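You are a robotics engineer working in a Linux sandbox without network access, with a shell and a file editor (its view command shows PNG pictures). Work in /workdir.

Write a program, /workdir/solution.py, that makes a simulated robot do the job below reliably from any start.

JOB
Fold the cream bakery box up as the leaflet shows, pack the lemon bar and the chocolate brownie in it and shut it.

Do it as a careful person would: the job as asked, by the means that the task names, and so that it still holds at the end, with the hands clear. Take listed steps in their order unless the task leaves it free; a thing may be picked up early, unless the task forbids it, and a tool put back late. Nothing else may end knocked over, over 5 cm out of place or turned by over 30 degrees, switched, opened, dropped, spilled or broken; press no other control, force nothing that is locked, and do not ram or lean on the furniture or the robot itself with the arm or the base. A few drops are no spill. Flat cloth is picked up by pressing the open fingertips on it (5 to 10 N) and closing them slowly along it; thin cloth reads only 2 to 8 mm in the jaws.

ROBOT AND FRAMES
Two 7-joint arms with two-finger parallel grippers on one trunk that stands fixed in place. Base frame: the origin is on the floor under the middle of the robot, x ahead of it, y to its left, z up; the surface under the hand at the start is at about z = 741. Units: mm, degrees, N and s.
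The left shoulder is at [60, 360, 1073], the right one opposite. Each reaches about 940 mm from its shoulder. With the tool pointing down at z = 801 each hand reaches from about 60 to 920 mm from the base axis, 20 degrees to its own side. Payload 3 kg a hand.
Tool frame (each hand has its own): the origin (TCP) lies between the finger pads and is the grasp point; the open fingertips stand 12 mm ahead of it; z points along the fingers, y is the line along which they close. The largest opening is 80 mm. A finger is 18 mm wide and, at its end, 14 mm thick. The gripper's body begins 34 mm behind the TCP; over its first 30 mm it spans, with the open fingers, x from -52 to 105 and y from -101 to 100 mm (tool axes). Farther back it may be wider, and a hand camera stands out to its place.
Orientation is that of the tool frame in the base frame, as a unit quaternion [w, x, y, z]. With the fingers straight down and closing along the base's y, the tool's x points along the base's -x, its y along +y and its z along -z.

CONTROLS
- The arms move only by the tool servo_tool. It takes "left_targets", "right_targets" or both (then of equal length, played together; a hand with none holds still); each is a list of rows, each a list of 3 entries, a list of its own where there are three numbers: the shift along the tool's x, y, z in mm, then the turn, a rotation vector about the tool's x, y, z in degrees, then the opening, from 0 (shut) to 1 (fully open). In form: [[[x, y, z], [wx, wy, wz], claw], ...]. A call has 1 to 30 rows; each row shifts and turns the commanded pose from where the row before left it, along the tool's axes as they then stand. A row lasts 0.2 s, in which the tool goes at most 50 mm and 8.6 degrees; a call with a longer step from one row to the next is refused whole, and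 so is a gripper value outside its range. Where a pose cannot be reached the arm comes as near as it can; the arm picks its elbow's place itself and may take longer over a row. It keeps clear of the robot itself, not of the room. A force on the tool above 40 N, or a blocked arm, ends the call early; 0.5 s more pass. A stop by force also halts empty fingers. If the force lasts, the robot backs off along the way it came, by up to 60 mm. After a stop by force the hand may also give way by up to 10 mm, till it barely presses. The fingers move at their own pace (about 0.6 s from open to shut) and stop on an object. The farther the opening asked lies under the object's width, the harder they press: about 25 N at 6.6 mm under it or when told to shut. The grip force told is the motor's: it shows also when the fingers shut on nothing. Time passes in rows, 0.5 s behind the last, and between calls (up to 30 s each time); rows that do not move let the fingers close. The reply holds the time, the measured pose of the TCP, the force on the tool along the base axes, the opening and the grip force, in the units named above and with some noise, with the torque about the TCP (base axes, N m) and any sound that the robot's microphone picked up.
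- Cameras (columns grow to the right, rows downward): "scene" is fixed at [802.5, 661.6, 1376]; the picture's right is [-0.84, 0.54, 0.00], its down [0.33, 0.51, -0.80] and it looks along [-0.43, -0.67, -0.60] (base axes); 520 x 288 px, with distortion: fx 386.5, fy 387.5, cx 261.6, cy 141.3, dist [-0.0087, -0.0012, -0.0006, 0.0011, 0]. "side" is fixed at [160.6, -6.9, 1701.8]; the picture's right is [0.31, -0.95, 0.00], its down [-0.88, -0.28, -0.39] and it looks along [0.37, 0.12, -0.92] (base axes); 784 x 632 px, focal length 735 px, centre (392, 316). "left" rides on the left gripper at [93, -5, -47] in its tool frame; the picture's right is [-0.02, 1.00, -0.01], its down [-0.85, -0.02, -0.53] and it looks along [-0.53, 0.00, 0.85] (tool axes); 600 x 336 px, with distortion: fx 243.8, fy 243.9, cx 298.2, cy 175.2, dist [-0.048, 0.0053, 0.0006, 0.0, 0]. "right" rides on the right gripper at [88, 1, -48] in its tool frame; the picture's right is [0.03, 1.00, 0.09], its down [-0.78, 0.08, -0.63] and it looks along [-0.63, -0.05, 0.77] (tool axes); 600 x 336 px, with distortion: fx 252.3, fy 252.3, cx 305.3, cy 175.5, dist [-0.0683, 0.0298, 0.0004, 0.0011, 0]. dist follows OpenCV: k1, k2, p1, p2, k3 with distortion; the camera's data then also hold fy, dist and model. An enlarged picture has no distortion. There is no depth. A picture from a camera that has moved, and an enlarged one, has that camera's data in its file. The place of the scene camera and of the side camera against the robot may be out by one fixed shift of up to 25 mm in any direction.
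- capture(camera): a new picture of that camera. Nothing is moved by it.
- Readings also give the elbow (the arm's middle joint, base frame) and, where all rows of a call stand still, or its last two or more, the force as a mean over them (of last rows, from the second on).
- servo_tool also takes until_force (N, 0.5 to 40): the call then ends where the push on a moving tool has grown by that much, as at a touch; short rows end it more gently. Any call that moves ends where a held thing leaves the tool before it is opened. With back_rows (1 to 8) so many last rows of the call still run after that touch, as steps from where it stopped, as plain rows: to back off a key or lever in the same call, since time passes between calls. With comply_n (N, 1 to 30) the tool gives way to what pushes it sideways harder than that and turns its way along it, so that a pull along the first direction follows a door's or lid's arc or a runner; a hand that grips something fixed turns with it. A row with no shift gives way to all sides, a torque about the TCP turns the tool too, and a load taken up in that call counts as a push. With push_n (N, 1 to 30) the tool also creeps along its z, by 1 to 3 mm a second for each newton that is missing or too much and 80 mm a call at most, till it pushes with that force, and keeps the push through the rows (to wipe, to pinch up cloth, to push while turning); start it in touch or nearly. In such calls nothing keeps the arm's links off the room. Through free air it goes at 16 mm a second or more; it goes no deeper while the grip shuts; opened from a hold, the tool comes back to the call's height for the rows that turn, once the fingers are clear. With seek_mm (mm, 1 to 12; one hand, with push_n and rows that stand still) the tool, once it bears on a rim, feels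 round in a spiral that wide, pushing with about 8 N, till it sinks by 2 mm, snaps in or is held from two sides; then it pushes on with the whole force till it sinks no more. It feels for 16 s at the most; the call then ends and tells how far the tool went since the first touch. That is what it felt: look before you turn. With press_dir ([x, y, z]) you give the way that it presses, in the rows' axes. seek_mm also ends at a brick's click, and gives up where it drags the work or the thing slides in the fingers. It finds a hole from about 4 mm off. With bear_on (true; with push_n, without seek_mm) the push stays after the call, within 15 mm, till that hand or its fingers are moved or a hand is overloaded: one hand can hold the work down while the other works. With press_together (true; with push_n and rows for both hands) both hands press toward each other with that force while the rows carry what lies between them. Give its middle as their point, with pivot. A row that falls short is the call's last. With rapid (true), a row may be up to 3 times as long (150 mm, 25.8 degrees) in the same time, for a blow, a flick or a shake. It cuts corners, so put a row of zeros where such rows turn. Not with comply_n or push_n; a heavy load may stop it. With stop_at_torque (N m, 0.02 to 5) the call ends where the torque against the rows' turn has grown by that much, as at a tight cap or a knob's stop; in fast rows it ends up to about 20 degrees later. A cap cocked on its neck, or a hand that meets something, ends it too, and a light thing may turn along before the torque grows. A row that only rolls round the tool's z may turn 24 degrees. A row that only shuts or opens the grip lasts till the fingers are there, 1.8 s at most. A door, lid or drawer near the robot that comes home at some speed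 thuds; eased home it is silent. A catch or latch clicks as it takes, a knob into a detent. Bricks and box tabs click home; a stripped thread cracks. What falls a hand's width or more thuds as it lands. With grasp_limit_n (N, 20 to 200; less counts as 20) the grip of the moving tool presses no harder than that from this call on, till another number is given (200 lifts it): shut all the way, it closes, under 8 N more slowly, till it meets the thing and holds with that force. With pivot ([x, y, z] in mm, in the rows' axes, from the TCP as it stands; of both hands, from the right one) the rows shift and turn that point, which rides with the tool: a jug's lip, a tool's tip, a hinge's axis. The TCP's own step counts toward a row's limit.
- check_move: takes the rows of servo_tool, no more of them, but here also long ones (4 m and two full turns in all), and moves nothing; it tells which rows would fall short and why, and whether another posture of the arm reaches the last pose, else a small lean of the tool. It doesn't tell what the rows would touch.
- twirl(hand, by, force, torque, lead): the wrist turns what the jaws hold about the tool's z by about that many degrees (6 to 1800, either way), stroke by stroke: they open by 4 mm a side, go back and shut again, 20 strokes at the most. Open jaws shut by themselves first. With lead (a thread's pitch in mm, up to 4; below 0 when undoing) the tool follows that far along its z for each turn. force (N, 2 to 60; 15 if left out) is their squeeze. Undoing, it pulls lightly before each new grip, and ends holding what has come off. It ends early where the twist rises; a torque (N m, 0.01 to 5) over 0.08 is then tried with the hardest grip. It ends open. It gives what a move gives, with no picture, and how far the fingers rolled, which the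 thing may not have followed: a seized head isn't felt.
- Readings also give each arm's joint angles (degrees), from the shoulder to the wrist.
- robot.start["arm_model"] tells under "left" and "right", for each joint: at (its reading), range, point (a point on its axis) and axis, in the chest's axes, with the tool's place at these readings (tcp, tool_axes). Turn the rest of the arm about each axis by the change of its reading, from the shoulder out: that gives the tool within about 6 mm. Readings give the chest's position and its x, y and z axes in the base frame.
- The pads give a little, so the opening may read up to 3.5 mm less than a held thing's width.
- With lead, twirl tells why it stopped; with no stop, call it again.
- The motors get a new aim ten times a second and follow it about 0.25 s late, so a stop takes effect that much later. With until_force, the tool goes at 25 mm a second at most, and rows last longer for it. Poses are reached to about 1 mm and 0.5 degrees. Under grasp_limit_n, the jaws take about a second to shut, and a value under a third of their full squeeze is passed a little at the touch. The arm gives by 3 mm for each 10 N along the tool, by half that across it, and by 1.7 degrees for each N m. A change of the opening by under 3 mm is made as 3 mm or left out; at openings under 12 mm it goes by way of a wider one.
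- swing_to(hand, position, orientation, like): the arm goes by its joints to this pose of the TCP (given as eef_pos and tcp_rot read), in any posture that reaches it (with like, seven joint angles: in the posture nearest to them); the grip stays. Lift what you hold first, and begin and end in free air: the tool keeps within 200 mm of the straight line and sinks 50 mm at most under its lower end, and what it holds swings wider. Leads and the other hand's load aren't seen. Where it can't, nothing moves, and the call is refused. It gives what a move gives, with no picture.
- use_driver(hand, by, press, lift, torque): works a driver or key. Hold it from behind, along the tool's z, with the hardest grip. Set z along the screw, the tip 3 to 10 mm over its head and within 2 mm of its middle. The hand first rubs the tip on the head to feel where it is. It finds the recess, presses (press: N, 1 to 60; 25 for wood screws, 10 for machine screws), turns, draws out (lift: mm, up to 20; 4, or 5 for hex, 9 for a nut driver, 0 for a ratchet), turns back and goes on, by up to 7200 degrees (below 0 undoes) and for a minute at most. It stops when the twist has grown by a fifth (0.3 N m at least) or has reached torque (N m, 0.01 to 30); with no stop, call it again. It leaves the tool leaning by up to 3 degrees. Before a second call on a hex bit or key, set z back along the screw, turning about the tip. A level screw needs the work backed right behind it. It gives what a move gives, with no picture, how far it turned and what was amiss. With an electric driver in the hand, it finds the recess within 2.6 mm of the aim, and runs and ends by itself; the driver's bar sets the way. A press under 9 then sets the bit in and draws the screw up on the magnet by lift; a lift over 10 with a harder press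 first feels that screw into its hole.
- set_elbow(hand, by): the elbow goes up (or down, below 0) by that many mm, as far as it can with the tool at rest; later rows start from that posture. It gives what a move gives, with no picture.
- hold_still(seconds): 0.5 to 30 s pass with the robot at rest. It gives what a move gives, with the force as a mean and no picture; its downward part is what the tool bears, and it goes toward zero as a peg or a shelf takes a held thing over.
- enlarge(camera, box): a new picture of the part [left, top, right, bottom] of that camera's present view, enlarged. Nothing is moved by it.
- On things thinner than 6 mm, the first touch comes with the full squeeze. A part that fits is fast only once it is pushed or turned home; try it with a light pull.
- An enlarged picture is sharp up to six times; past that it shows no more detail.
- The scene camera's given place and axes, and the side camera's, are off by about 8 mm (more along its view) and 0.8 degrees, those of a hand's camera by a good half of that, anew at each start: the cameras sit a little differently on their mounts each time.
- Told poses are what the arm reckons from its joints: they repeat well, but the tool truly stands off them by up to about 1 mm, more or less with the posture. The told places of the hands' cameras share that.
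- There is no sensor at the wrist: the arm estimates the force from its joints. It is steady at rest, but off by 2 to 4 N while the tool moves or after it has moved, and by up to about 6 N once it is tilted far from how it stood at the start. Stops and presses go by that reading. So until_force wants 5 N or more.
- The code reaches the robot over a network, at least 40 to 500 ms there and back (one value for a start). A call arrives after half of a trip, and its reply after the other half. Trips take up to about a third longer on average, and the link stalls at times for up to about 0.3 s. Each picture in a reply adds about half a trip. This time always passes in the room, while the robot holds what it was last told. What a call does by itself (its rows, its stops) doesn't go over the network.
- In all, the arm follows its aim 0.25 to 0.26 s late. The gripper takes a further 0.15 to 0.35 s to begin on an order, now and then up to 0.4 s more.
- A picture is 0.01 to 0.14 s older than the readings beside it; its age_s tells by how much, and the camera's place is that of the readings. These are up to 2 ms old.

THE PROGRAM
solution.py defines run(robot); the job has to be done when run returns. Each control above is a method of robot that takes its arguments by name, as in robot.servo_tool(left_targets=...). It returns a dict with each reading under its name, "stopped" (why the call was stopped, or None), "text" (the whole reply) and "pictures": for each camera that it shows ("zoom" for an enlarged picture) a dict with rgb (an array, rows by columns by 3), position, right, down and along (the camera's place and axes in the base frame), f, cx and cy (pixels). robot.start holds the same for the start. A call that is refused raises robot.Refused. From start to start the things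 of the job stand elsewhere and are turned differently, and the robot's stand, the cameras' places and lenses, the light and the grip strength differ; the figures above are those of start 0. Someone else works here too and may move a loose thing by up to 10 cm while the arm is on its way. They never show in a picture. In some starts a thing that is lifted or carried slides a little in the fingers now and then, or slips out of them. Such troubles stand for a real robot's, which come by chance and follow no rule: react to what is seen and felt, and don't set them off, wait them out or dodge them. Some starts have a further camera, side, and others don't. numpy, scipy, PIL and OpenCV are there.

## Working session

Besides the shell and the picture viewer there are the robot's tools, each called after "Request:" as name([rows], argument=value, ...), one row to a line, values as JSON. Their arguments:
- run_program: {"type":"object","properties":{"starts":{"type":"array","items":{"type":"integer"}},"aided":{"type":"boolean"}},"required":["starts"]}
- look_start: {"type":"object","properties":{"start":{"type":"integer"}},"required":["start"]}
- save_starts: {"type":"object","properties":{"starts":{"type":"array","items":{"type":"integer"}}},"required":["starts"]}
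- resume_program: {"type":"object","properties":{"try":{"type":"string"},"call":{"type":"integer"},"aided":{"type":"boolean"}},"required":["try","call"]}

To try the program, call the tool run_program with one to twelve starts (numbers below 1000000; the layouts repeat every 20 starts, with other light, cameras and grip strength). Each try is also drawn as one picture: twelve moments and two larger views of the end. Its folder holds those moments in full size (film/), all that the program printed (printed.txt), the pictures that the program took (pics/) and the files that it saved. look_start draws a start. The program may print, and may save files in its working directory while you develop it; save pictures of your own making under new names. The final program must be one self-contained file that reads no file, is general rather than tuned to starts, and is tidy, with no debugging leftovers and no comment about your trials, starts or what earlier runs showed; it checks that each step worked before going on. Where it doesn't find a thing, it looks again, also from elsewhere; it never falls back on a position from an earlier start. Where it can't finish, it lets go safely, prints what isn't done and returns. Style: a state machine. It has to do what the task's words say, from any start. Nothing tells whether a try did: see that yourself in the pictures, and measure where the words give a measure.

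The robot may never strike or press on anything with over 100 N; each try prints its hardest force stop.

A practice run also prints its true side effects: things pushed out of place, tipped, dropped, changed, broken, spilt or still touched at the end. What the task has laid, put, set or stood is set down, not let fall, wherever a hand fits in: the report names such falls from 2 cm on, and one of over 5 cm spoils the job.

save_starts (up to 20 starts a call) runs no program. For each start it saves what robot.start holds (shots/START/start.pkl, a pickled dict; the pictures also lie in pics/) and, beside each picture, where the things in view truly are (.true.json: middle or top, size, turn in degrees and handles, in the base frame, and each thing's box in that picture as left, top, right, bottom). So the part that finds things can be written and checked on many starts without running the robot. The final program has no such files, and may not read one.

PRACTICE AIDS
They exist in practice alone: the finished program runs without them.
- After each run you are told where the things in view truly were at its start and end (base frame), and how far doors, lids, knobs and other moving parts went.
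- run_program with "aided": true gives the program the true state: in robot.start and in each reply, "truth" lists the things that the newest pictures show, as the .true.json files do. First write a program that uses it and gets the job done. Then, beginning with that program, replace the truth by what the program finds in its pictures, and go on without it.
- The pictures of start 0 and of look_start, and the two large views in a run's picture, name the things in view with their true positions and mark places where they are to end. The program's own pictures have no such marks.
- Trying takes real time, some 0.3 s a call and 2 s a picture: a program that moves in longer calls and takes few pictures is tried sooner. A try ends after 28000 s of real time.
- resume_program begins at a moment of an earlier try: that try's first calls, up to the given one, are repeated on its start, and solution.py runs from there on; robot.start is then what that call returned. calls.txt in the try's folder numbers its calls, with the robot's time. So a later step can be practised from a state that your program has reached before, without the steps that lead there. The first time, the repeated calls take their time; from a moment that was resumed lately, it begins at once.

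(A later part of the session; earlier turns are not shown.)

```bash
cd /workdir && cat src/b_model.py && cat src/d_plan.py
```

```text
# ------------------------------------------------------------------ models of the things

CARD = 3.0
BOARD = 10.0
BAR = np.array([100.0, 48.0, 27.0])
BAR_STIFFNESS = 0.7       # N per mm
LEMON, BROWNIE = "lemon bar", "brownie"


def mirrored(half):
    return half + [(-u, v) for u, v in half[::-1]]


def cut_pattern():
    """name: (parent, point on the crease, direction away from the parent, outline), all in the flat blank."""
    panels = {
        "floor": (None, None, None, mirrored([(81.5, -76.5), (81.5, 76.5)])),
        "front": ("floor", (0, 76.5), (0, 1), mirrored([(82.8, 76.5), (82.8, 120)])),
        "rim": ("front", (0, 120), (0, 1), mirrored([(78.7, 120), (78.7, 127)])),
        "inner": ("rim", (0, 127), (0, 1), mirrored([(78.3, 127), (75.8, 169.3)])),
        "back": ("floor", (0, -76.5), (0, -1), mirrored([(81.3, -119.3), (81.3, -76.5)])),
        "lid": ("back", (0, -119.3), (0, -1), mirrored([(77, -262.5), (77, -119.3)])),
        "flap": ("lid", (0, -262.5), (0, -1), mirrored([(60, -296.3), (71.5, -262.5)])),
    }
    for s in (-1, 1):
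        def half(*points):
            return [(s * u, v) for u, v in points]
        panels["side", s] = ("floor", (s * 81.5, 0), (s, 0),
                             half((81.5, -73.5), (124.6, -73.5), (124.6, 73.5), (81.5, 73.5)))
        panels["wing", s] = ("lid", (s * 77, 0), (s, 0),
                             half((77, -254.5), (111.4, -242), (111.4, -164), (106, -148), (93, -133), (77, -126)))
        for e, end in ((1, 129.8), (-1, -123.3)):
            panels["ear", s, e] = (("side", s), (0, e * 73.5), (0, e),
                                   half((84.5, e * 73.5), (122.6, e * 73.5), (122.6, end - e * 20), (112.4, end), (84.5, end)))
    return panels


PANELS = cut_pattern()
SLOTS = [[(s * 26.5, 68.2), (s * 62.7, 68.2), (s * 62.7, 72.4), (s * 26.5, 72.4)] for s in (-1, 1)]
CHAINED = {"front": "inner", "back": "lid"}    # creases that move together


def family(name):
    """A panel and all that hang on it."""
    return [name] + [n for child, panel in PANELS.items() if panel[0] == name for n in family(child)]


def ring(outline, z):
    return np.c_[outline, np.full(len(outline), z)]


def along(starts, ends, pitch):
    """Sample points and unit tangents on the given segments."""
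    points, tangents = [], []
    for a, b in zip(starts, ends):
        n = int(round(norm(b - a) / pitch))
        points += [a + (b - a) * (k + 0.5) / n for k in range(n)]
        tangents += [(b - a) / norm(b - a)] * n
    return np.array(points), np.array(tangents)


def around(corners, pitch=5):
    return along(corners, np.roll(corners, -1, 0), pitch)


class Shape:
    """Edge samples of a thing, with the convex faces that can hide them."""

    def __init__(self):
        self.points, self.tangents, self.owners, self.faces = np.empty((0, 3)), np.empty((0, 3)), [], []

    def add(self, owner, points, tangents, T=np.eye(4)):
        self.points = np.r_[self.points, apply(T, points)]
        self.tangents = np.r_[self.tangents, tangents @ T[:3, :3].T]
        self.owners += [owner] * len(points)

    def part(self, owners):
        return np.array([o in owners for o in self.owners])

    def visible(self, eye):
        seen = np.ones(len(self.points), bool)
        for face in self.faces:
            normal = np.cross(face[1] - face[0], face[2] - face[1])
            normal /= norm(normal)
            above, eye_above = (self.points - face[0]) @ normal, (eye - face[0]) @ normal
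            behind = np.flatnonzero(seen & (above * np.sign(eye_above) < -0.3))
            p = self.points[behind]
            hit = p + (eye - p) * (above[behind] / (above[behind] - eye_above))[:, None]
            inward = np.cross(normal, np.roll(face, -1, 0) - face)
            seen[behind] = (hit @ inward.T < (face * inward).sum(1)).any(1)
        return seen


def panel_edges(name):
    """Samples on both faces of a panel, and for each the panel whose crease it lies on, if any."""
    rings = [ring(PANELS[name][3], z) for z in (0, CARD)] + [ring(s, CARD) for s in SLOTS if name == "floor"]
    points, tangents = map(np.concatenate, zip(*map(around, rings)))
    creases = {}
    for other, (parent, origin, out, outline) in PANELS.items():
        if parent is not None and name in (other, parent):
            low, high = np.min(outline, 0) - 0.1, np.max(outline, 0) + 0.1
            within = ((points[:, :2] > low) & (points[:, :2] < high)).all(1)
            creases[other] = within & (abs((points[:, :2] - origin) @ out) < 0.1)
    return points, tangents, creases


EDGES = {name: panel_edges(name) for name in PANELS}


def box_shape(folds, sharp=None):
    """The box with the given fold angles; the rim's two creases are taken to be bent alike.

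    Only the creases in `sharp` (the well folded ones) show as edges.
    """
    sharp = [name for name in folds if folds[name] > 40] if sharp is None else list(sharp)
    folds, sharp = {**folds, "rim": folds.get("inner", 0.0)}, sharp + ["rim"] * ("inner" in sharp)
    shape, frames = Shape(), {}
    for name, (parent, origin, out, outline) in PANELS.items():
        T = np.eye(4)
        if parent is not None:
            axis = np.array([out[1], -out[0], 0])
            T = frames[parent] @ about(np.r_[origin, CARD / 2], spin(axis * folds.get(name, 0.0)))
        frames[name] = T
        points, tangents, creases = EDGES[name]
        keep = ~np.any([on & (other not in sharp) for other, on in creases.items()], 0)
        shape.add(name, points[keep], tangents[keep], T)
        shape.faces += [apply(T, ring(outline, z)) for z in (0, CARD)]
    return shape


def block_shape(size):
    """A block that stands on z = 0, its length along x."""
    foot, top = (ring(mirrored([(0.5, -0.5), (0.5, 0.5)]), z) * BAR for z in (0, 1))
    shape = Shape()
    for owner, (points, tangents) in (("foot", around(foot, 4)), ("top", around(top, 4)), ("post", along(foot, top, 4))):
        shape.add(owner, points * size / BAR, tangents)
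    walls = [np.array([foot[i - 1], foot[i], top[i], top[i - 1]]) for i in range(4)]
    shape.faces = [face * size / BAR for face in [top] + walls]
    return shape


# ------------------------------------------------------------------ where to work

SHOULDERS = {LEFT: np.array([60.0, 360.0]), RIGHT: np.array([60.0, -360.0])}
REACH = (335.0, 790.0)
SPREAD_FROM = 380.0       # nearer to the shoulder than this, a spread elbow flips the wrist over
TRUNK_FRONT = 195.0
LEAFLET_LEAN = 0.5


def disc(radius):
    return cv2.getStructuringElement(cv2.MORPH_ELLIPSE, (2 * radius + 1,) * 2)


def wrist_gap(left, arrival, right):
    """Room between the left wrist and the motor that stands out from the right one, for arrays of tool points.

    The right elbow is spread, if it can be, where that hand arrives.
    """
    left, arrival, right, *shoulders = (p @ [1, 1j] for p in (left, arrival, right, *SHOULDERS.values()))
    roll = np.radians(np.interp(abs(arrival - shoulders[1]), [SPREAD_FROM, SPREAD_FROM + 15], [0, 25]))
    motor = right + (right - shoulders[1]) / abs(right - shoulders[1]) * (-88 + 85j) * np.exp(1j * roll)
    wrist = left - 88 * (left - shoulders[0]) / abs(left - shoulders[0])
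    return np.minimum(abs(left - motor), abs(wrist - motor)) - 100


class Needs:
    """What a step needs round the box, as points of the box frame.

    card: corners of the box; tips: fingertips, which need table under them; bulk: outermost points of the
    hands, with their height; hands: pairs of left and right tool points; abreast: those pairs for which
    the right forearm has to pass beside the left hand, with the point that the right hand moves on to, if any.
    """

    def __init__(self, card=(), tips=(), bulk=(), hands=(), abreast=()):
        self.card, self.tips, self.bulk, self.hands, self.abreast = map(list, (card, tips, bulk, hands, abreast))

    def __add__(self, other):
        return Needs(**{name: value + getattr(other, name) for name, value in vars(self).items()})


TRAY = Needs(card=mirrored([(0, 79), (42, 79), (84, 79), (84, 40), (84, 0), (84, -76), (111, -160), (111, -242), (60, -296)]),
             tips=[(0, 0), (0, -110)], hands=[((-54, 45), (54, -112))])
BLANK = TRAY + Needs(card=mirrored([(0, 171), (38, 171), (77, 171), (114, 130), (125, 105), (125, 50), (125, 0), (125, -110)]),
                     hands=[((-54, 100), (54, -112))])
FOR_SIDES = BLANK + Needs(tips=[(-140, 30), (150, -30)], bulk=[(285, -15, 50)],
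                          hands=[((-185, 35), (185, -35))], abreast=[((-102, 35), (69, -35)), ((-69, 35), (102, -35))])
FOR_EARS = TRAY + Needs(card=[(77, 171), (-77, 171), (-170, 140), (175, 110)], bulk=[(190, 135, 55), (255, 50, 50)],
                        hands=[((-145, -123), (145, -123))], abreast=[((-114, 141), (78, 100)), ((-90, -99), (124, -171))])
FOR_FRONT = TRAY + Needs(card=[(77, 171), (-77, 171)], tips=[(0, 222)], bulk=[(20, 295, 50)], hands=[((0, 195), (54, -41))])
FOR_WINGS = TRAY + Needs(tips=[(-122, -187), (135, -230)], bulk=[(271, -210, 50)],
                         hands=[((-171, -178), (171, -228))], abreast=[((-122, -178), (69, -248)), ((-69, -158), (122, -228))])
FOR_FLAP = TRAY + Needs(tips=[(26, -307)], abreast=[((-45, -161), (35, -324), (35, -255))])
FOR_LID = TRAY + Needs(tips=[(-70, 80), (-60, -60)], bulk=[(140, 20, 55), (260, 60, 120), (-40, 230, 70)],
                       hands=[((35, 0), (77, -215)), ((-235, 70), (205, 40))], abreast=[((-125, 90), (90, 46))])


class Tabletop:
    """Map of the free table round the flat blank, and the table's near edge."""

    CELL = 4.0
    CORNER = np.array([120.0, -760.0])

    def __init__(self, views, place):
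        self.cells = np.dstack(np.indices((230, 340))) * self.CELL + self.CORNER
        card = np.zeros(self.cells.shape[:2], np.uint8)
        for face in box_shape({}).faces:
            cv2.fillConvexPoly(card, self.index(apply(placed(*place), face)[:, :2]).round().astype(np.int32), 1)
        self.card = cv2.dilate(card, disc(4)) > 0
        rough = self.outlines(views, place[3]) & ~self.card
        self.edge_x, self.edge_slope = self.near_edge(rough, place[0])
        free = cv2.morphologyEx(np.uint8(~rough | (self.support(self.cells) < 16)), cv2.MORPH_OPEN, disc(8))
        labels = cv2.connectedComponents(free & np.uint8(self.support(self.cells) > 24))[1]
        column, row = self.index(place[:2]).astype(int)
        free = np.uint8((labels == labels[row, column]) | (free > 0) & (self.support(self.cells) <= 24))
        inside, outside = (cv2.distanceTransform(m, cv2.DIST_L2, 5) for m in (free, 1 - free))
        self.clearance = (inside - outside + 1) * self.CELL
        self.bars_at = self.pale_on_dark(views, place[3] + BOARD + BAR[2])

    def index(self, xy):
        return ((xy - self.CORNER) / self.CELL)[..., ::-1]

    def blend(self, views, z, measure):
        """Mean of measure(log colour) over the views, seen on the plane at height z; near views count most."""
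        points = np.dstack([self.cells, np.full(self.cells.shape[:2], z)])
        total = weights = 0
        for view in views:
            colour, clear = view.colours(points)
            weight = cv2.erode(np.uint8(clear), disc(4)) * (500 / norm(points - view.camera()[:3, 3], axis=2)) ** 6
            total, weights = total + weight * measure(np.log(colour + 20), np.float32(clear)), weights + weight
        return total / np.where(weights > 0, weights, np.nan)

    def outlines(self, views, z):
        """Cells on the outline of anything, or not seen at all."""
        def slope(shade, clear):
            shade = cv2.GaussianBlur(shade, (0, 0), 1.2)
            return np.hypot(cv2.Scharr(shade, -1, 1, 0), cv2.Scharr(shade, -1, 0, 1)).max(2) / 32
        _, labels, stats, _ = cv2.connectedComponentsWithStats(np.uint8(~(self.blend(views, z, slope) < 0.038)))
        return (labels > 0) & (stats[labels, cv2.CC_STAT_AREA] > 60)

    def near_edge(self, rough, limit):
        """The straight outline before the blank that has smooth table all along its far side."""
        xs, slopes, ys = np.arange(TRUNK_FRONT + 25, limit - 40, 2), span(0.25, 0.005), np.arange(-550, 250, 5)
        lines = np.stack(np.broadcast_arrays(xs[:, None, None] + slopes[:, None] * ys, ys), -1)
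        border = np.where(self.card, 0.5, rough & ~np.roll(rough, -7, 0))
        share = sample(np.float32(border), self.index(lines).reshape(-1, len(ys), 2)).mean(1).reshape(len(xs), -1)
        i, j = np.nonzero(share > 0.9 * share.max())
        first = xs[i] > xs[i].max() - 18
        return xs[i[first]].mean(), slopes[j[first]].mean()

    def pale_on_dark(self, views, z):
        """Middle of the dark thing on the table that has the palest patch on it: the board with the lemon bar."""
        def contrast(shade, clear):
            surround = cv2.GaussianBlur(shade[..., 1] * clear, (0, 0), 10) / (cv2.GaussianBlur(clear, (0, 0), 10) + 1e-6)
            return cv2.GaussianBlur(shade[..., 1], (0, 0), 3) - surround
        things = (self.clearance < 0) & (self.support(self.cells) > 10) & (norm(self.cells - SHOULDERS[LEFT], axis=2) < REACH[1])
        paleness = cv2.GaussianBlur(np.nan_to_num(self.blend(views, z, contrast)) * things, (0, 0), 2)
        spot = self.cells.reshape(-1, 2)[paleness.argmax()]
        for _ in range(4):
            spot = self.cells[things & (norm(self.cells - spot, axis=2) < 120)].mean(0)
        return spot

    def support(self, xy):
        return xy[..., 0] - self.edge_x - self.edge_slope * xy[..., 1]

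    def room(self, xy):
        column, row = np.moveaxis(self.index(xy).round().astype(int), -1, 0)
        return self.clearance[row.clip(0, self.clearance.shape[0] - 1), column.clip(0, self.clearance.shape[1] - 1)]

    def margins(self, needs, places):
        """For each place (x, y, yaw) of the box, by how many mm each need is met."""
        c, s = cos(places[:, 2]), sin(places[:, 2])

        def at(u, v):
            return places[:, :2] + np.c_[c * u - s * v, s * u + c * v]

        margins = [np.minimum(self.room(at(*p)), at(*p)[:, 0] - TRUNK_FRONT) for p in needs.card]
        margins += [np.minimum(self.room(at(*p)), self.support(at(*p))) for p in needs.tips]
        margins += [self.room(at(u, v)) + LEAFLET_LEAN * z for u, v, z in needs.bulk]
        for pair in needs.hands + needs.abreast:
            for hand, p in zip(HANDS, pair):
                distance = norm(at(*p) - SHOULDERS[hand], axis=1)
                margins.append(np.minimum(distance - REACH[0], REACH[1] - distance))
        margins += [wrist_gap(at(*left), at(*rights[0]), at(*rights[-1])) for left, *rights in needs.abreast]
        return np.array(margins)

    def margin(self, needs, place):
        return self.margins(needs, np.array([place])).min()

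    def best_place(self, needs, near, reach, yaws, enough):
        """The place with the widest margin, up to `enough`; of those, the one nearest to `near`."""
        places = np.stack(np.meshgrid(near[0] + span(reach, 6), near[1] + span(reach, 6), yaws), -1).reshape(-1, 3)
        way = norm((places - near[:3]) * [1, 1, 2], axis=1)
        return places[np.argmax(np.minimum(self.margins(needs, places).min(0), enough) - 0.03 * way)]
```

```bash
cd /workdir && cat src/e_arms.py && cat harness.py && cat mk.sh sm.sh ed.py dv.py
```

```text
# ------------------------------------------------------------------ the arms

UPRIGHT, SPREAD = (2, 0.0), (4, -25.0)    # elbow postures, each fixed by the angle of one joint


def forward(model, joints):
    """Tool pose, joint points and joint axes in the chest's axes."""
    T, points, axes = np.eye(4), [], []
    for point, axis, angle in zip(np.array(model["point"]), np.array(model["axis"]), joints - model["at"]):
        points.append(apply(T, point))
        axes.append(T[:3, :3] @ axis)
        T = T @ about(point, spin(axis * angle))
    return T @ pose(model["tcp"], np.array(model["tool_axes"]).T), np.array(points), np.array(axes)


def inverse(model, hand, goal, posture):
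    """Joint angles that reach a tool pose (in the chest's axes) in the given posture, or None."""
    s, (low, high) = -1 if hand == LEFT else 1, np.array(model["range"]).T
    bearing, yaw = (s * np.degrees(np.arctan2(y, x)) for x, y in (goal[:2, 3] - SHOULDERS[hand], -goal[:2, 0]))
    swivel, free = 50 * (posture == SPREAD), np.arange(7) != posture[0]
    q = np.array([bearing - 0.9 * swivel, 30, swivel, 125, 0, 30, wrap(bearing - yaw + 45) - 45])
    q[posture[0]] = posture[1]
    for _ in range(60):
        T, points, axes = forward(model, q)
        miss = np.r_[(goal - T)[:3, 3] / 300, np.radians(unspin(goal[:3, :3] @ T[:3, :3].T))]
        if abs(miss).max() < 2e-3:
            return q
        J = np.r_[np.cross(axes, T[:3, 3] - points).T / 300, axes.T] * free
        step = np.degrees(np.linalg.solve(J.T @ J + 1e-4 * np.eye(7), J.T @ miss))
        q = np.clip(q + step / max(1, abs(step).max() / 20), low + 1, high - 1)
    return None


class Arms:
    """Keeps each hand's commanded pose and plays waypoints: poses, or pairs of a pose and an opening."""

    def __init__(self, robot):
        self.robot, self.reading, self.model = robot, robot.start, robot.start["arm_model"]
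        self.opening = {hand: min(80.0, self.width(hand)) for hand in HANDS}
        self.mounts = {hand: np.zeros(6) for hand in HANDS}
        self.aim, self.clicks = {}, 0
        self.resync(*HANDS)

    def measured(self, hand):
        return pose(self.reading[hand + "_eef_pos"], Rotation.from_quat(np.roll(self.reading[hand + "_tcp_rot"], -1)).as_matrix())

    def width(self, hand):
        return self.reading[hand + "_grip_width"]

    def squeeze(self, hand):
        return self.reading[hand + "_gripper_force"]

    def lag(self, hand):
        """How far the hand is held off its aim; it shows contact more finely than the force does."""
        return (self.measured(hand) - self.aim[hand])[:3, 3]

    def astray(self, hand, shift, turn):
        return norm(self.lag(hand)) > shift or norm(unspin((inv(self.aim[hand]) @ self.measured(hand))[:3, :3])) > turn

    def resync(self, *hands):
        self.aim.update({hand: self.measured(hand) for hand in hands})

    def wait(self, seconds):
        self.reading = self.robot.hold_still(seconds=seconds)

    def view(self, hand):
        picture = self.robot.capture(camera=hand)["pictures"][hand]
        return View(picture, hand, self.measured(hand), self.width(hand), self.mounts)

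    def paths(self, waypoints, opening, step, turn):
        """Each hand's pose and opening for every row; the hands pass their waypoints together."""
        paths = {hand: [(self.aim[hand], self.opening[hand] if opening is None else opening)] for hand in waypoints}
        for goals in zip(*waypoints.values()):
            legs = []
            for path, goal in zip(paths.values(), goals):
                (A, before), (B, after) = path[-1], goal if isinstance(goal, tuple) else (goal, path[-1][1])
                legs.append(((B - A)[:3, 3], unspin(A[:3, :3].T @ B[:3, :3]), after - before))
            rows = int(np.ceil(max(max(1, norm(shift) / step, norm(twist) / turn) for shift, twist, _ in legs)))
            for path, (shift, twist, widening) in zip(paths.values(), legs):
                A, before = path[-1]
                path += [(pose(A[:3, 3] + s * shift, A[:3, :3] @ spin(s * twist)), before + s * widening)
                         for s in np.linspace(0, 1, rows + 1)[1:]]
        return {hand: path[1:] for hand, path in paths.items()}

    def row(self, hand, T, opening):
        change = inv(self.aim[hand]) @ T
        shift, twist = change[:3, 3].round(1), unspin(change[:3, :3]).round(1)
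        self.aim[hand], self.opening[hand] = self.aim[hand] @ pose(shift, spin(twist)), opening
        return [shift.tolist(), twist.tolist(), float(np.clip(opening / 80, 0, 1))]

    def move(self, waypoints, opening=None, step=30, turn=7, **options):
        """Play the waypoints of one or both hands; `step` and `turn` are the most per row."""
        paths = self.paths(waypoints, opening, step, turn)
        done, length = 0, max(map(len, paths.values()))
        while done < length:
            rows = range(done, min(length, done + 30))
            targets = {hand + "_targets": [self.row(hand, *path[i]) for i in rows] for hand, path in paths.items()}
            self.reading = self.robot.servo_tool(**targets, **options)
            self.clicks += self.reading["text"].partition("heard:")[2].count("click")
            why, done = self.reading["stopped"], rows.stop
            if why:
                self.resync(*HANDS)
                if "left the tool" not in why:
                    raise Bump("a hand met something")
                done = rows.start + int((re.findall(r"row (\d+)", why) or [len(rows)])[0])
            elif any(self.astray(hand, 14, 5) for hand in paths):
                self.resync(*paths)
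                raise Trouble("a hand fell short of its aim")

    def go(self, hand, *waypoints, **options):
        self.move({hand: waypoints}, **options)

    def grip(self, hand, opening):
        self.go(hand, self.aim[hand], self.aim[hand], opening=opening, grasp_limit_n=200)

    def land(self, hand, T):
        """Creep into contact; the first touch of something hard may stop the move."""
        for _ in range(3):
            with suppress(Bump):
                return self.go(hand, T, step=0.7)
        raise Bump("a finger could not get down to its place")

    def rise(self, hand, z, step=20):
        if self.aim[hand][2, 3] < z - 1:
            self.go(hand, shifted(self.aim[hand], [0, 0, z - self.aim[hand][2, 3]]), step=step)

    def set_posture(self, hand, posture):
        """Swing the elbow with the tool in free air.  Small swings keep the tool near its place."""
        T, now = self.aim[hand], np.array(self.reading[hand + "_joint angles"])
        joints = inverse(self.model[hand], hand, shifted(T, np.negative(self.reading["chest position"])), posture)
        if joints is None or abs(joints - now).max() < 10:
            return
        orientation = np.roll(Rotation.from_matrix(T[:3, :3]).as_quat(), 1).tolist()
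        with suppress(self.robot.Refused):
            for like in np.linspace(now, joints, 2 + int(abs(joints - now).max() / 40))[1:]:
                self.reading = self.robot.swing_to(hand=hand, position=T[:3, 3].tolist(), orientation=orientation, like=like.tolist())

    def hover(self, **waypoints):
        """Take the hands to places in free air."""
        self.move({hand: [waypoint] for hand, waypoint in waypoints.items()})
        self.wait(0.5)
        self.resync(*[hand for hand in waypoints if self.astray(hand, 2, 1)])


class Stroke:
    """One fingertip at work on one crease: x runs outward from the crease, z up from the table."""

    def __init__(self, arms, hand, frame, R, tip, length):
        self.arms, self.hand, self.frame, self.tip, self.length = arms, hand, frame.copy(), np.array(tip, float), length
        self.R = R @ rot("x", 2 * np.sign(tip[1])) @ rot("y", -1.5)

    def at(self, x, z):
        return pose(apply(self.frame, [x, 0, z]) - self.R @ self.tip, self.R)

    def felt(self):
        return apply(inv(self.frame) @ self.arms.measured(self.hand), self.tip)

    def go(self, *points, step):
        self.arms.go(self.hand, *[self.at(*p) for p in points], step=step)

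    def above(self):
        return self.at(self.length + 6, 15), 2 * (abs(self.tip[1]) - FINGER)

    def land(self):
        """Touch the table just beyond the cut edge."""
        self.go((self.length + 6, 4), step=6)
        self.arms.land(self.hand, self.at(self.length + 6, -2.2))
        if self.felt()[2] > CARD + 1:
            raise Trouble("the finger came down on something")
        self.frame[2, 3] += self.felt()[2]

    def lift_edge(self):
        """Press on the cut edge, take it up by friction until the crease sets, and slip under it."""
        L, outward = self.length, self.frame[:3, 0]
        self.go((L + 5, -1.2), (L - 4, -1.2), step=1)
        for _ in range(3):
            held_off = self.arms.lag(self.hand) @ outward
            if held_off > 2:
                break
            self.arms.go(self.hand, shifted(self.arms.aim[self.hand], outward * (held_off - 4.2)), step=1)
        self.frame[:3, 3] += outward * (self.felt()[0] + 0.5 - L)
        arc = np.linspace(0, 42, 15 if L < 50 else 20)
        self.go(*[(L * cos(a) - 4.5 - 2 * min(1, a / 30), L * sin(a) - 1.2) for a in arc], step=5)
        self.frame[:3, 3] -= outward
        self.go((L * cos(25), L * sin(25) - 3), (L + 3, L * sin(12)), (L + 3, max(1.5, L * sin(10) - 8)), step=8)

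    def bend(self, angle, dwell):
        """Sweep the panel up and over to `angle`, and let it spring back."""
        L, r = self.length, self.length - 6

        def face(a):
            return r * cos(a) + 1.5 * sin(a), 1.5 + r * sin(a) - 1.5 * cos(a)

        self.go(*[(L * cos(a) + 1.5 * sin(a) - np.interp(a, [10, 50], [3, 1]), max(1.5, L * sin(a) - 8))
                  for a in np.linspace(10, 65, 15)], step=5)
        self.go(*map(face, np.linspace(80, angle, 12)), step=2.5)
        self.arms.wait(dwell)
        self.go(*map(face, np.linspace(angle, 95, 8)), (20, r), step=8)




# ---- dev harness
import pickle as _pk, sys as _sys, glob as _glob, time as _time, traceback as _tb
_sys.path.insert(0,'/workdir');import arm as _arm
_log=open('log.txt','w')
def log(*a): print(*a,file=_log,flush=True)
np.set_printoptions(precision=1,suppress=True,linewidth=200)
_K={'left side':('side',1),'right side':('side',-1),'left front ear':('ear',1,1),'right front ear':('ear',-1,1),'left back ear':('ear',1,-1),'right back ear':('ear',-1,-1),'front wall':'front','wall top':'rim','inner wall':'inner','back wall':'back','lid':'lid','lid flap':'flap','left lid wing':('wing',1),'right lid wing':('wing',-1)}
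_nm=lambda k:k[:2] if isinstance(k,str) else k[0][0]+''.join('+' if x>0 else '-' for x in k[1:])
_fm=lambda v,n=1:','.join(f'{x:.{n}f}' for x in v)
class _Stop(BaseException): pass
class _P:
    def __init__(s,r):
        _CUR[0]=s;s._r=r;s.start=dict(r.start);s.Refused=r.Refused;s.n=0;s.job=None;s.truth={};s.now={};s.last={};s.t=r.start['time_s']
        s.start.setdefault('arm_model',None);s.state=''
    def tplace(s):
        b=s.truth.get('cream bakery box')
        return None if b is None else np.array([*b['centre'][:2],wrap(b['yaw']+180),b['centre'][2]-1.5])
    def tf(s): return {v:s.truth[k]['now'] for k,v in _K.items() if k in s.truth}
    def __getattr__(s,name):
        def call(**kw):
            r=getattr(s._r,name)(**kw);s.n+=1;s.t=r.get('time_s',s.t)
            s.now={t['name'].replace('cream bakery box ',''):t for t in r.get('truth',[])};s.truth.update(s.now)
            f=_sys._getframe(1);st=[]
            while f.f_code.co_name not in('enter','_run','run'):
                if f.f_code.co_name not in('go','move','<listcomp>'): st.append(f'{f.f_code.co_name}:{f.f_lineno-f.f_code.co_firstlineno}')
                f=f.f_back
            j=s.job;a=j.arms;t=f"{s.n} {name[:5]} {'<'.join(st[:2])}"
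            if name=='capture':
                h=kw['camera'];c=dict(r['pictures'][h]);c['rgb']=cv2.imencode('.png',np.asarray(c['rgb']))[1]
                _pk.dump(dict(n=s.n,pic=c,hand=h,tool=a.measured(h),o=a.width(h),truth=dict(s.truth),state=s.state,mounts=dict(a.mounts),place=None if j.place is None else j.place.copy(),folds=dict(j.folds),tplace=s.tplace(),tf=s.tf(),by=st),open('views.pkl','ab'))
                return r
            a.reading=r;B=inv(placed(*j.place)) if j.place is not None else np.eye(4)
            for h in HANDS:
                if h+'_targets' in kw or kw.get('hand')==h or norm(a.lag(h))>1:
                    t+=f" {h[0].upper()}({_fm((B@a.measured(h))[:3,3],0)}) e({_fm(B[:3,:3]@a.lag(h))}) F({_fm(B[:3,:3]@r[h+'_force'],0)}) w{a.width(h):.1f}/{a.opening[h]:.1f}/{a.squeeze(h):.1f}"
            if name=='hold_still' and a.squeeze(LEFT)>0.2: t+=f" Lw{a.width(LEFT):.1f}/{a.opening[LEFT]:.1f}/{a.squeeze(LEFT):.1f}"
            if name=='swing_to': t+=' j'+_fm(r[kw['hand']+'_joint angles'],0)
            g=_arm.gap(r['left_joint angles'],r['right_joint angles'])
            if g[0]<14 and not {g[1],g[2]}<={'m7','hand','box','cam'}: t+=f" !gap{g} j3 {r['left_joint angles'][2]} {r['right_joint angles'][2]}"
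            cur={_nm(k):round(v) for k,v in s.tf().items()}
            if s.tplace() is not None: cur['box']=_fm(s.tplace()[:3],0)+f"t{s.truth['cream bakery box']['tilt']}"
            for k in('lemon bar','chocolate brownie'):
                if k in s.truth: b=s.truth[k];cur[k[:3]]=_fm([*b['centre'],b['yaw'],b['tilt']],0)
            t+=' '+' '.join(f'{k}={v}' for k,v in cur.items() if s.last.get(k,0)!=v);s.last=cur
            for l in r['text'].split('\n'):
                if any(w in l for w in('heard','short','could not')): t+=' !'+l[:160]
            if r['stopped']: t+=' !STOP '+r['stopped'][:110]
            log(t);return r
        return call
_run,_enter,_fit,_fb=run,enter,find_box,find_bars
def find_box(views,place,folds,creases):
    p=_CUR[0];t=_time.time();r=_fit(views,place,folds,creases);tp=p.tplace();tf=p.tf()
    log('# fit',r[0]>SEEN,_fm(r[1]),'' if tp is None else 'err '+_fm(r[1]-tp),'s%.2f'%r[0],' '.join(f'{_nm(k)}={v:.0f}'+(f'/{tf[k]:.0f}' if k in tf else '') for k,v in r[2].items()),'%.1fs'%(_time.time()-t));return r
def find_bars(views,*a):
    r=_fb(views,*a);log('#  bars',*[f"{k[:3]} {_fm(b,0)} s{scores(views,block_shape(b[4:]),b[:4]).item():.2f}" for k,b in r.items()]);return r
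_cp=Job.check_place
def _cplog(j,views):
    log('  check %.2f'%scores(views,box_shape(j.folds),j.place,blur=1.5).item());_cp(j,views)
Job.check_place=_cplog
_CUR=[None]
def enter(job,state):
    p=job.arms.robot;a=job.arms
    if p.job is None:
        p.job=job
        if p.t>0:
            for f in sorted(_glob.glob('/workdir/runs/*/state_*.pkl'))[::-1]:
                if abs(float(f.split('_')[-1][:-4])-p.t)<4:
                    d=_pk.load(open(f,'rb'))
                    if all(np.allclose(d['pos'][h],p.start[h+'_eef_pos'],atol=1) for h in HANDS):
                        tb=Tabletop.__new__(Tabletop);vars(tb).update(d['table']);vars(job).update(d['job'],table=tb);vars(a).update(d['arms']);state=RESUME_STATE or d['state'];p.n=d['n'];p.truth=d['truth'];log('# resumed',f);return state
            else: raise _Stop
    p.state=state;log(f'# == {state} (call {p.n}, t {p.t:.0f})')
    if job.table is not None:
        _pk.dump(dict(n=p.n,state=state,truth=p.truth,pos={h:a.reading[h+'_eef_pos'] for h in HANDS},table={k:v for k,v in vars(job.table).items() if k!='cells'},job={k:v for k,v in vars(job).items() if k not in('arms','table')},arms={k:v for k,v in vars(a).items() if k not in('robot','reading')}),open(f'state_{p.n}_{p.t:.1f}.pkl','wb'))
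    if state==STOP_AT:
        EXTRA(job);raise _Stop
    try: return _enter(job,state)
    except Exception as e:
        log('# TROUBLE',repr(e),[f'{f.name}' for f in _tb.extract_tb(e.__traceback__)][2:],a.reading['left_joint angles'],a.reading['right_joint angles']);raise
def run(robot):
    try: _run(_P(robot))
    except _Stop: pass
STOP_AT=RESUME_STATE=None
EXTRA=lambda job:None
def load_job(robot,f):
    p=_P(robot);job=Job(p);p.job=job;d=_pk.load(open(_glob.glob('/workdir/runs/'+f)[0],'rb'));a=job.arms
    tb=Tabletop.__new__(Tabletop);vars(tb).update(d['table']);vars(job).update(d['job'],table=tb);a.mounts,a.model=d['arms']['mounts'],d['arms']['model'];return job
cd /workdir; cat src/*.py harness.py $1 > solution.py; python3 -m py_compile solution.py
for d in /workdir/runs/$1*; do echo ${d##*/}; grep -E "^#|!|^  check" $d/log.txt | python3 -c "
import sys,re
st='';gap=set()
for l in sys.stdin:
    l=l.rstrip()
    if l.startswith('# =='): st=l[5:].replace('fold the ','').split(', t')[0]+') ';continue
    if l.startswith('  check'):
        if float(l.split()[1])>0.5: continue
    elif l.startswith('# fit'):
        w=l.split();o=[]
        if 'err' in w and max(abs(float(x)) for x in w[5].split(','))>2.4: o+=w[4:6]
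        for x in w[2:]:
            m=re.match(r'(.+)=(-?\d+)/(-?\d+)$',x)
            if m and m[1]!='in' and abs(int(m[2])-int(m[3]))>7: o.append(x)
            if re.match(r's-?[\d.]+$',x) and float(x[1:])<0.7: o.append(x)
        if not o: continue
        l='fit '+' '.join(o)
    elif l.startswith('#  bars'): l=l[3:]
    elif 'TROUBLE' in l: l=l[10:].split('] [')[0]
    elif '!' in l:
        k=l.split()[2]
        if '!gap' in l and (k in gap or int(l.split('!gap(')[1].split(',')[0])>3): continue
        if 'left the tool' in l and 'front' in k: continue
        gap.add(k);l=' '.join(l.split()[:3:2])+' '+l[l.index('!'):]
    print('  '+st+l[:170]);st=''
"; done
def edit(p,*pairs):
    s=open('/workdir/src/'+p).read()
    for a,b in pairs:
        if isinstance(a,tuple):
            i=s.index(a[0]);j=s.index(a[1],i) if a[1] else len(s);s=s[:i]+b+s[j:]
        else:
            assert a in s,a;s=s.replace(a,b)
    open('/workdir/src/'+p,'w').write(s)
import glob,pickle,time
exec(''.join(open(f).read() for f in sorted(glob.glob('/workdir/src/*.py'))))
np.set_printoptions(precision=1,suppress=True,linewidth=200)
def draw(v,items,s=2,crop=None):
    im=cv2.resize(np.clip(v.rgb*(0.6+0.4*v.clear[...,None]),0,255).astype(np.uint8)[:,:,::-1],None,fx=s,fy=s,interpolation=cv2.INTER_CUBIC)
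    for shape,T in items:
        C=inv(v.camera())@T
        for p in v.pixels(apply(C,shape.points[shape.visible(inv(C)[:3,3])])):
            x,y=np.round((p+.5)*s-.5).astype(int)
            if 0<=x<im.shape[1] and 0<=y<im.shape[0]: im[y,x]=(0,0,255)
    return im
def tplace(b): return np.array([*b['centre'][:2],wrap(b['yaw']+180),b['foot_top_z'][0]])
def loadviews(d):
    out=[];f=open(d+'/views.pkl','rb')
    while True:
        try: r=pickle.load(f)
        except EOFError: return out
        r['pic']['rgb']=cv2.imdecode(r['pic']['rgb'],1);out.append(r)
def mkview(r,M=None): return View(r['pic'],r['hand'],r['tool'],r['o'],r['mounts'] if M is None else M)
def grid(ims,n):
    ims=ims+[ims[0]*0]*(-len(ims)%n)
    return np.vstack([np.hstack(ims[i:i+n]) for i in range(0,len(ims),n)])
```

```bash
cd /workdir && ./sm.sh 071 && grep -E "fold_front" runs/071_start42/log.txt | cut -c1-200 | head -50
```

```text
071_start42
  lock the front wall (call 173) Trouble('the tabs are not in their slots') ['fold_front'
  lock the front wall (call 229) 260 land:4<fold_front:33 !heard: click, click
  pack the first bar (call 357) bars lem 559,285,98,752,95,45,24 s1.55 bro 648,271,80,750,95,45,25 s1.47
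  bars lem 533,-9,50,744,95,44,24 s1.53 bro 506,21,48,746,106,38,26 s0.51
  pack the second bar (call 415) bars lem 533,-9,48,749,94,43,21 s1.29 bro 509,27,48,750,129,37,20 s0.67
  Trouble('there is no room for the fingers beside the brownie') ['pack_bar'
  pack the second bar (call 427) bars lem 533,-9,48,752,94,43,18 s1.26 bro 509,26,48,751,130,37,17 s0.71
  Trouble('there is no room for the fingers beside the brownie') ['pack_bar'
  pack the second bar (call 438) bars lem 533,-10,48,755,94,43,14 s1.21 bro 508,26,48,752,130,38,15 s0.73
  Trouble('there is no room for the fingers beside the brownie') ['pack_bar'
  pack the second bar (call 449) bars lem 533,-11,48,757,94,43,11 s1.15 bro 513,31,48,752,117,37,14 s0.81
  Trouble('there is no room for the fingers beside the brownie') ['pack_bar'
071_start44
  lock the front wall (call 171) 194 land:4<fold_front:33 !heard: click, click
  near wing (call 201) Trouble('the wing does not stay up') ['fold_wing'
  flap (call 292) 299 approach:8<slide:8 !left hand out of reach, approached as far as the arm can: row 4 (row 4: the arm is stretched; short by 13.0 mm and 0.0 degrees)
  Trouble('a hand fell short of its aim') ['fold_flap', 'make_room', 'slide', 'press', 'land', 'go', 'move'
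  flap (call 307) 314 approach:8<slide:8 !left hand out of reach, approached as far as the arm can: row 3 (row 3: the arm is stretched; short by 13.0 mm and 0.0 degrees)
  Trouble('a hand fell short of its aim') ['fold_flap', 'make_room', 'slide', 'approach', 'move'
  flap (call 321) 328 approach:8<slide:8 !left hand out of reach, approached as far as the arm can: row 4 (row 4: the arm is stretched; short by 13.0 mm and 0.0 degrees)
  Trouble('a hand fell short of its aim') ['fold_flap', 'make_room', 'slide', 'press', 'land', 'go', 'move'
  flap (call 336) 343 approach:8<slide:8 !left hand out of reach, approached as far as the arm can: row 4 (row 4: the arm is stretched; short by 7.0 mm and 0.0 degrees)
  pack the first bar (call 376) bars lem 626,178,84,744,96,45,25 s1.55 bro 560,142,98,742,97,48,26 s1.08
  bars lem 637,-35,34,735,96,45,26 s1.51 bro 622,3,34,737,90,36,25 s0.65
  pack the second bar (call 421) bars lem 637,-34,34,738,95,45,25 s1.34 bro 614,0,34,739,94,36,20 s0.75
  Trouble('there is no room for the fingers beside the brownie') ['pack_bar'
  pack the second bar (call 434) bars lem 638,-34,34,743,95,44,20 s1.30 bro 614,-1,34,740,96,36,18 s0.72
  Trouble('there is no room for the fingers beside the brownie') ['pack_bar'
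  pack the second bar (call 446) bars lem 637,-35,34,751,94,43,12 s1.04 bro 614,-0,34,742,95,36,16 s0.74
  Trouble('there is no room for the fingers beside the brownie') ['pack_bar'
  pack the second bar (call 457) bars lem 637,-35,34,752,95,43,10 s1.06 bro 614,-1,34,743,95,37,14 s0.74
  Trouble('there is no room for the fingers beside the brownie') ['pack_bar'
071_start48
  lock the front wall (call 172) 199 land:4<fold_front:33 !heard: click, click
  near wing (call 206) Trouble('the wing does not stay up') ['fold_wing'
  pack the first bar (call 321) bars lem 623,113,14,753,98,46,27 s1.73 bro 531,163,56,755,98,46,26 s1.30
  bars lem 589,-83,50,746,98,45,27 s1.57
  pack the second bar (call 365) bars bro 530,163,55,752,99,48,28 s1.41
  bars bro 640,-125,51,746,98,47,27 s1.63 lem 587,-80,51,746,98,46,27 s1.61
071_start55
  lock the front wall (call 173) 208 land:4<fold_front:33 !heard: click, click
  pack the first bar (call 321) bars lem 475,184,54,739,95,46,28 s1.60 bro 376,212,95,742,96,46,26 s1.20
  bars bro 512,-84,64,735,96,46,25 s1.42
  pack the second bar (call 380) bars lem 475,184,54,742,95,44,25 s1.52 bro 417,233,165,740,96,45,22 s0.52
  Trouble('there is no room for the fingers beside the lemon bar') ['pack_bar'
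  pack the second bar (call 391) bars lem 475,184,54,744,95,45,24 s1.54 bro 416,235,165,740,99,41,20 s0.58
  bars lem 572,-110,65,735,96,45,26 s1.64 bro 511,-83,64,735,96,46,24 s1.43
174 servo approach:3<fold_front:16 L(-48,304,77) e(-0.0,-0.1,-0.2) F(1,1,-0) w14.1/14.0/0.1 R(64,-42,77) e(0.6,0.3,-0.3) F(-0,-0,-0) w79.9/80.0/0.1 
181 servo approach:8<fold_front:16 L(0,194,28) e(0.4,-0.4,0.1) F(1,1,0) w14.1/14.0/0.1 R(63,-42,25) e(0.3,0.1,-0.7) F(-1,1,0) w79.9/80.0/0.2 
182 servo land:2<fold_front:17 L(1,194,17) e(0.8,-0.2,0.5) F(1,1,2) w14.1/14.0/0.1 
185 servo lift_edge:3<fold_front:20 L(-0,188,14) e(-0.2,3.9,1.1) F(-1,10,4) w11.9/14.0/0.1 R(63,-41,18) e(0.3,0.4,7.4) F(1,-2,18) w79.6/80.0/0.0 
186 servo lift_edge:11<fold_front:20 L(-1,159,73) e(-0.3,-0.4,-0.4) F(1,0,0) w14.1/14.0/0.0 R(63,-42,18) e(0.5,0.1,7.3) F(1,-3,18) w79.6/80.0/0.2 ri=7 in=-1
187 servo lift_edge:13<fold_front:20 L(0,191,21) e(0.4,-0.1,-0.2) F(1,2,2) w14.1/14.0/0.0 R(63,-41,18) e(0.5,0.3,7.4) F(1,-2,18) w79.6/80.0/0.1 
188 servo fold_front:21 L(0,140,69) e(0.1,-0.7,0.4) F(-0,0,-1) w14.1/14.0/0.2 R(63,-41,18) e(0.5,0.6,7.4) F(1,-2,18) w79.6/80.0/0.1 
189 servo fold_front:22 L(-0,78,63) e(-0.4,-0.9,0.5) F(2,3,-1) w45.1/44.0/0.0 R(63,-41,18) e(0.5,0.8,7.4) F(1,-1,18) w79.6/80.0/0.0 box=487,-68,-24t0
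190 servo fold_front:26 L(-0,64,46) e(0.0,-0.5,0.5) F(0,1,0) w36.1/35.0/0.1 R(63,-41,18) e(0.5,0.8,7.4) F(1,-1,19) w79.6/80.0/0.1 
191 servo fold_front:27 R(130,-89,76) e(0.5,0.5,-0.8) F(-0,1,-0) w79.9/80.0/0.2 box=486,-69,-24t0
192 servo fold_front:28 L(0,64,23) e(0.1,-0.0,0.2) F(1,-0,2) w27.1/26.0/0.1 
193 servo fold_front:29 L(1,71,26) e(0.6,-0.8,0.1) F(0,1,-2) w14.1/14.0/0.1 
194 servo fold_front:31 L(1,71,27) e(0.8,-0.7,0.5) F(-0,1,-2) w14.1/14.0/0.1 
195 servo grip:1<fold_front:32 L(1,71,27) e(0.8,-0.7,0.4) F(-0,1,-2) w10.1/9.4/0.0 
196 servo land:4<fold_front:33 L(1,71,20) e(0.8,-0.7,0.4) F(1,2,-0) w10.1/9.4/0.0 
197 servo grip:1<fold_front:36 L(1,71,20) e(0.7,-0.7,0.4) F(1,2,-0) w14.1/14.0/0.0 
198 servo fold_front:31 L(0,71,27) e(0.3,-0.6,-0.3) F(1,3,-0) w14.1/14.0/0.1 
199 servo grip:1<fold_front:32 L(0,71,27) e(0.4,-0.5,-0.3) F(1,3,-0) w8.1/9.0/0.1 
200 servo land:4<fold_front:33 L(0,71,20) e(0.4,-0.5,0.2) F(1,3,1) w8.1/9.0/0.1 
201 servo grip:1<fold_front:36 L(0,71,20) e(0.3,-0.5,0.2) F(1,2,0) w14.1/14.0/0.0 
202 servo fold_front:31 L(0,71,27) e(0.1,-0.8,0.1) F(2,1,0) w14.1/14.0/0.3 
203 servo grip:1<fold_front:32 L(0,71,27) e(0.1,-0.8,0.1) F(2,1,0) w10.1/9.6/0.1 
204 servo land:4<fold_front:33 L(0,71,20) e(0.4,-0.8,0.2) F(2,0,1) w10.1/9.6/0.0 
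205 servo grip:1<fold_front:36 L(0,71,20) e(0.3,-0.9,0.2) F(2,1,1) w14.1/14.0/0.1 
206 servo fold_front:31 L(-0,71,27) e(-0.0,-0.6,0.2) F(2,2,0) w14.1/14.0/0.2 
207 servo grip:1<fold_front:32 L(-0,71,27) e(-0.0,-0.6,0.2) F(2,1,1) w8.4/8.6/0.1 
208 servo land:4<fold_front:33 L(-0,71,20) e(0.0,-0.7,0.3) F(1,1,2) w8.4/8.6/0.1 
209 servo grip:1<fold_front:36 L(-0,71,20) e(0.0,-0.7,0.3) F(1,1,2) w14.3/14.0/0.1 
210 servo fold_front:31 L(-0,71,27) e(-0.2,-0.2,0.2) F(2,1,-0) w14.3/14.0/0.0 
211 servo grip:1<fold_front:32 L(-0,71,27) e(-0.3,-0.3,0.1) F(2,1,0) w8.6/9.2/0.0 
212 servo land:4<fold_front:33 L(0,71,20) e(0.2,-0.2,0.4) F(1,-0,1) w8.6/9.2/0.1 
213 servo grip:1<fold_front:36 L(0,71,20) e(0.2,-0.2,0.4) F(1,-0,1) w13.6/14.0/0.1 
214 servo fold_front:31 L(0,71,27) e(0.4,-0.2,0.5) F(1,1,-1) w13.6/14.0/0.2 
215 servo grip:1<fold_front:32 L(0,71,27) e(0.4,-0.2,0.5) F(0,0,-1) w7.3/8.0/0.1 
216 servo land:4<fold_front:33 L(0,71,20) e(0.5,-0.3,0.3) F(1,0,-0) w7.3/8.0/0.0 
217 servo grip:1<fold_front:36 L(0,71,20) e(0.4,-0.3,0.3) F(0,0,-0) w14.3/14.0/0.1 
218 servo grip:1<fold_front:37 L(0,71,20) e(0.4,-0.3,0.3) F(1,0,0) w24.2/24.0/0.0 
# TROUBLE Trouble('the tabs are not in their slots') ['fold_front'] [16.4, 2.6, 21.5, 138.7, -1.8, 39.0, -95.8] [21.1, 3.0, -2.2, 138.1, 0.3, 38.9, -26.3]
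230 servo approach:3<fold_front:16 L(-48,304,77) e(0.1,-0.0,-0.3) F(-0,2,2) w14.1/14.0/0.1 R(63,-42,77) e(0.3,0.0,-0.4) F(-0,2,-1) w79.9/80.0/0.1 
237 servo approach:8<fold_front:16 L(-0,194,28) e(0.2,-0.4,0.4) F(3,1,-1) w14.1/14.0/0.1 R(63,-42,25) e(0.2,-0.1,-0.5) F(-0,1,1) w79.9/80.0/0.1 
238 servo land:2<fold_front:17 L(0,194,17) e(0.6,-0.6,0.2) F(3,2,1) w14.1/14.0/0.0 
241 servo lift_edge:3<fold_front:20 L(0,188,14) e(0.5,3.3,1.2) F(2,10,2) w12.1/14.0/0.1 R(63,-41,18) e(0.5,0.6,7.3) F(-1,-4,18) w79.6/80.0/0.1 
242 servo lift_edge:11<fold_front:20 L(-0,159,74) e(-0.1,0.3,-0.0) F(3,3,-2) w13.6/14.0/0.1 R(64,-41,18) e(0.5,0.5,7.3) F(-1,-2,17) w79.9/80.0/0.2 fr=31 ri=22 in=9 box=486,-68,-23t0
243 servo lift_edge:13<fold_front:20 L(0,190,22) e(0.6,-0.4,0.2) F(1,0,1) w14.1/14.0/0.1 R(64,-41,18) e(0.5,0.5,7.3) F(-1,-2,18) w79.9/80.0/0.1 fr=12 ri=10 in=1
244 servo fold_front:21 L(0,140,71) e(0.4,0.6,2.1) F(-0,5,3) w13.2/14.0/0.2 R(64,-41,18) e(0.7,0.5,7.3) F(-1,-2,18) w79.6/80.0/0.1 fr=32 ri=42 in=13 box=486,-68,-24t0
245 servo fold_front:22 L(0,79,62) e(0.2,0.7,0.0) F(1,4,3) w43.8/44.0/0.2 R(64,-41,18) e(0.7,0.5,7.3) F(-1,-3,18) w79.6/80.0/0.1 s+=84 e++=101 e-+=101 fr=91 ri=56 in=10 box=486,-68,-23t0
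246 servo fold_front:26 L(1,64,48) e(0.8,-0.2,3.1) F(2,3,6) w34.8/35.0/1.2 R(64,-41,18) e(0.7,0.5,7.3) F(-0,-2,18) w79.6/80.0/0.2 s+=86 s-=86 e++=96 e-+=96 ri=69 in=39
247 servo fold_front:27 L(1,63,48) e(0.7,-0.7,2.5) F(1,3,6) w34.8/35.0/1.3 R(130,-90,77) e(0.1,-0.1,-0.4) F(0,1,0) w79.9/80.0/0.1 ri=70 box=486,-69,-23t0
248 servo fold_front:28 L(0,63,25) e(0.5,-0.1,1.8) F(-2,3,6) w26.8/26.0/2.4 s+=90 s-=90 e++=92 e-+=92 ri=98 in=53 box=485,-70,-24t0
249 servo fold_front:29 L(-0,70,26) e(0.0,-0.5,0.5) F(-0,2,2) w19.4/14.0/12.0 s+=89 s-=89 e++=90 e-+=90 fr=89 ri=85 in=78 ba=1 box=486,-67,-23t1
```

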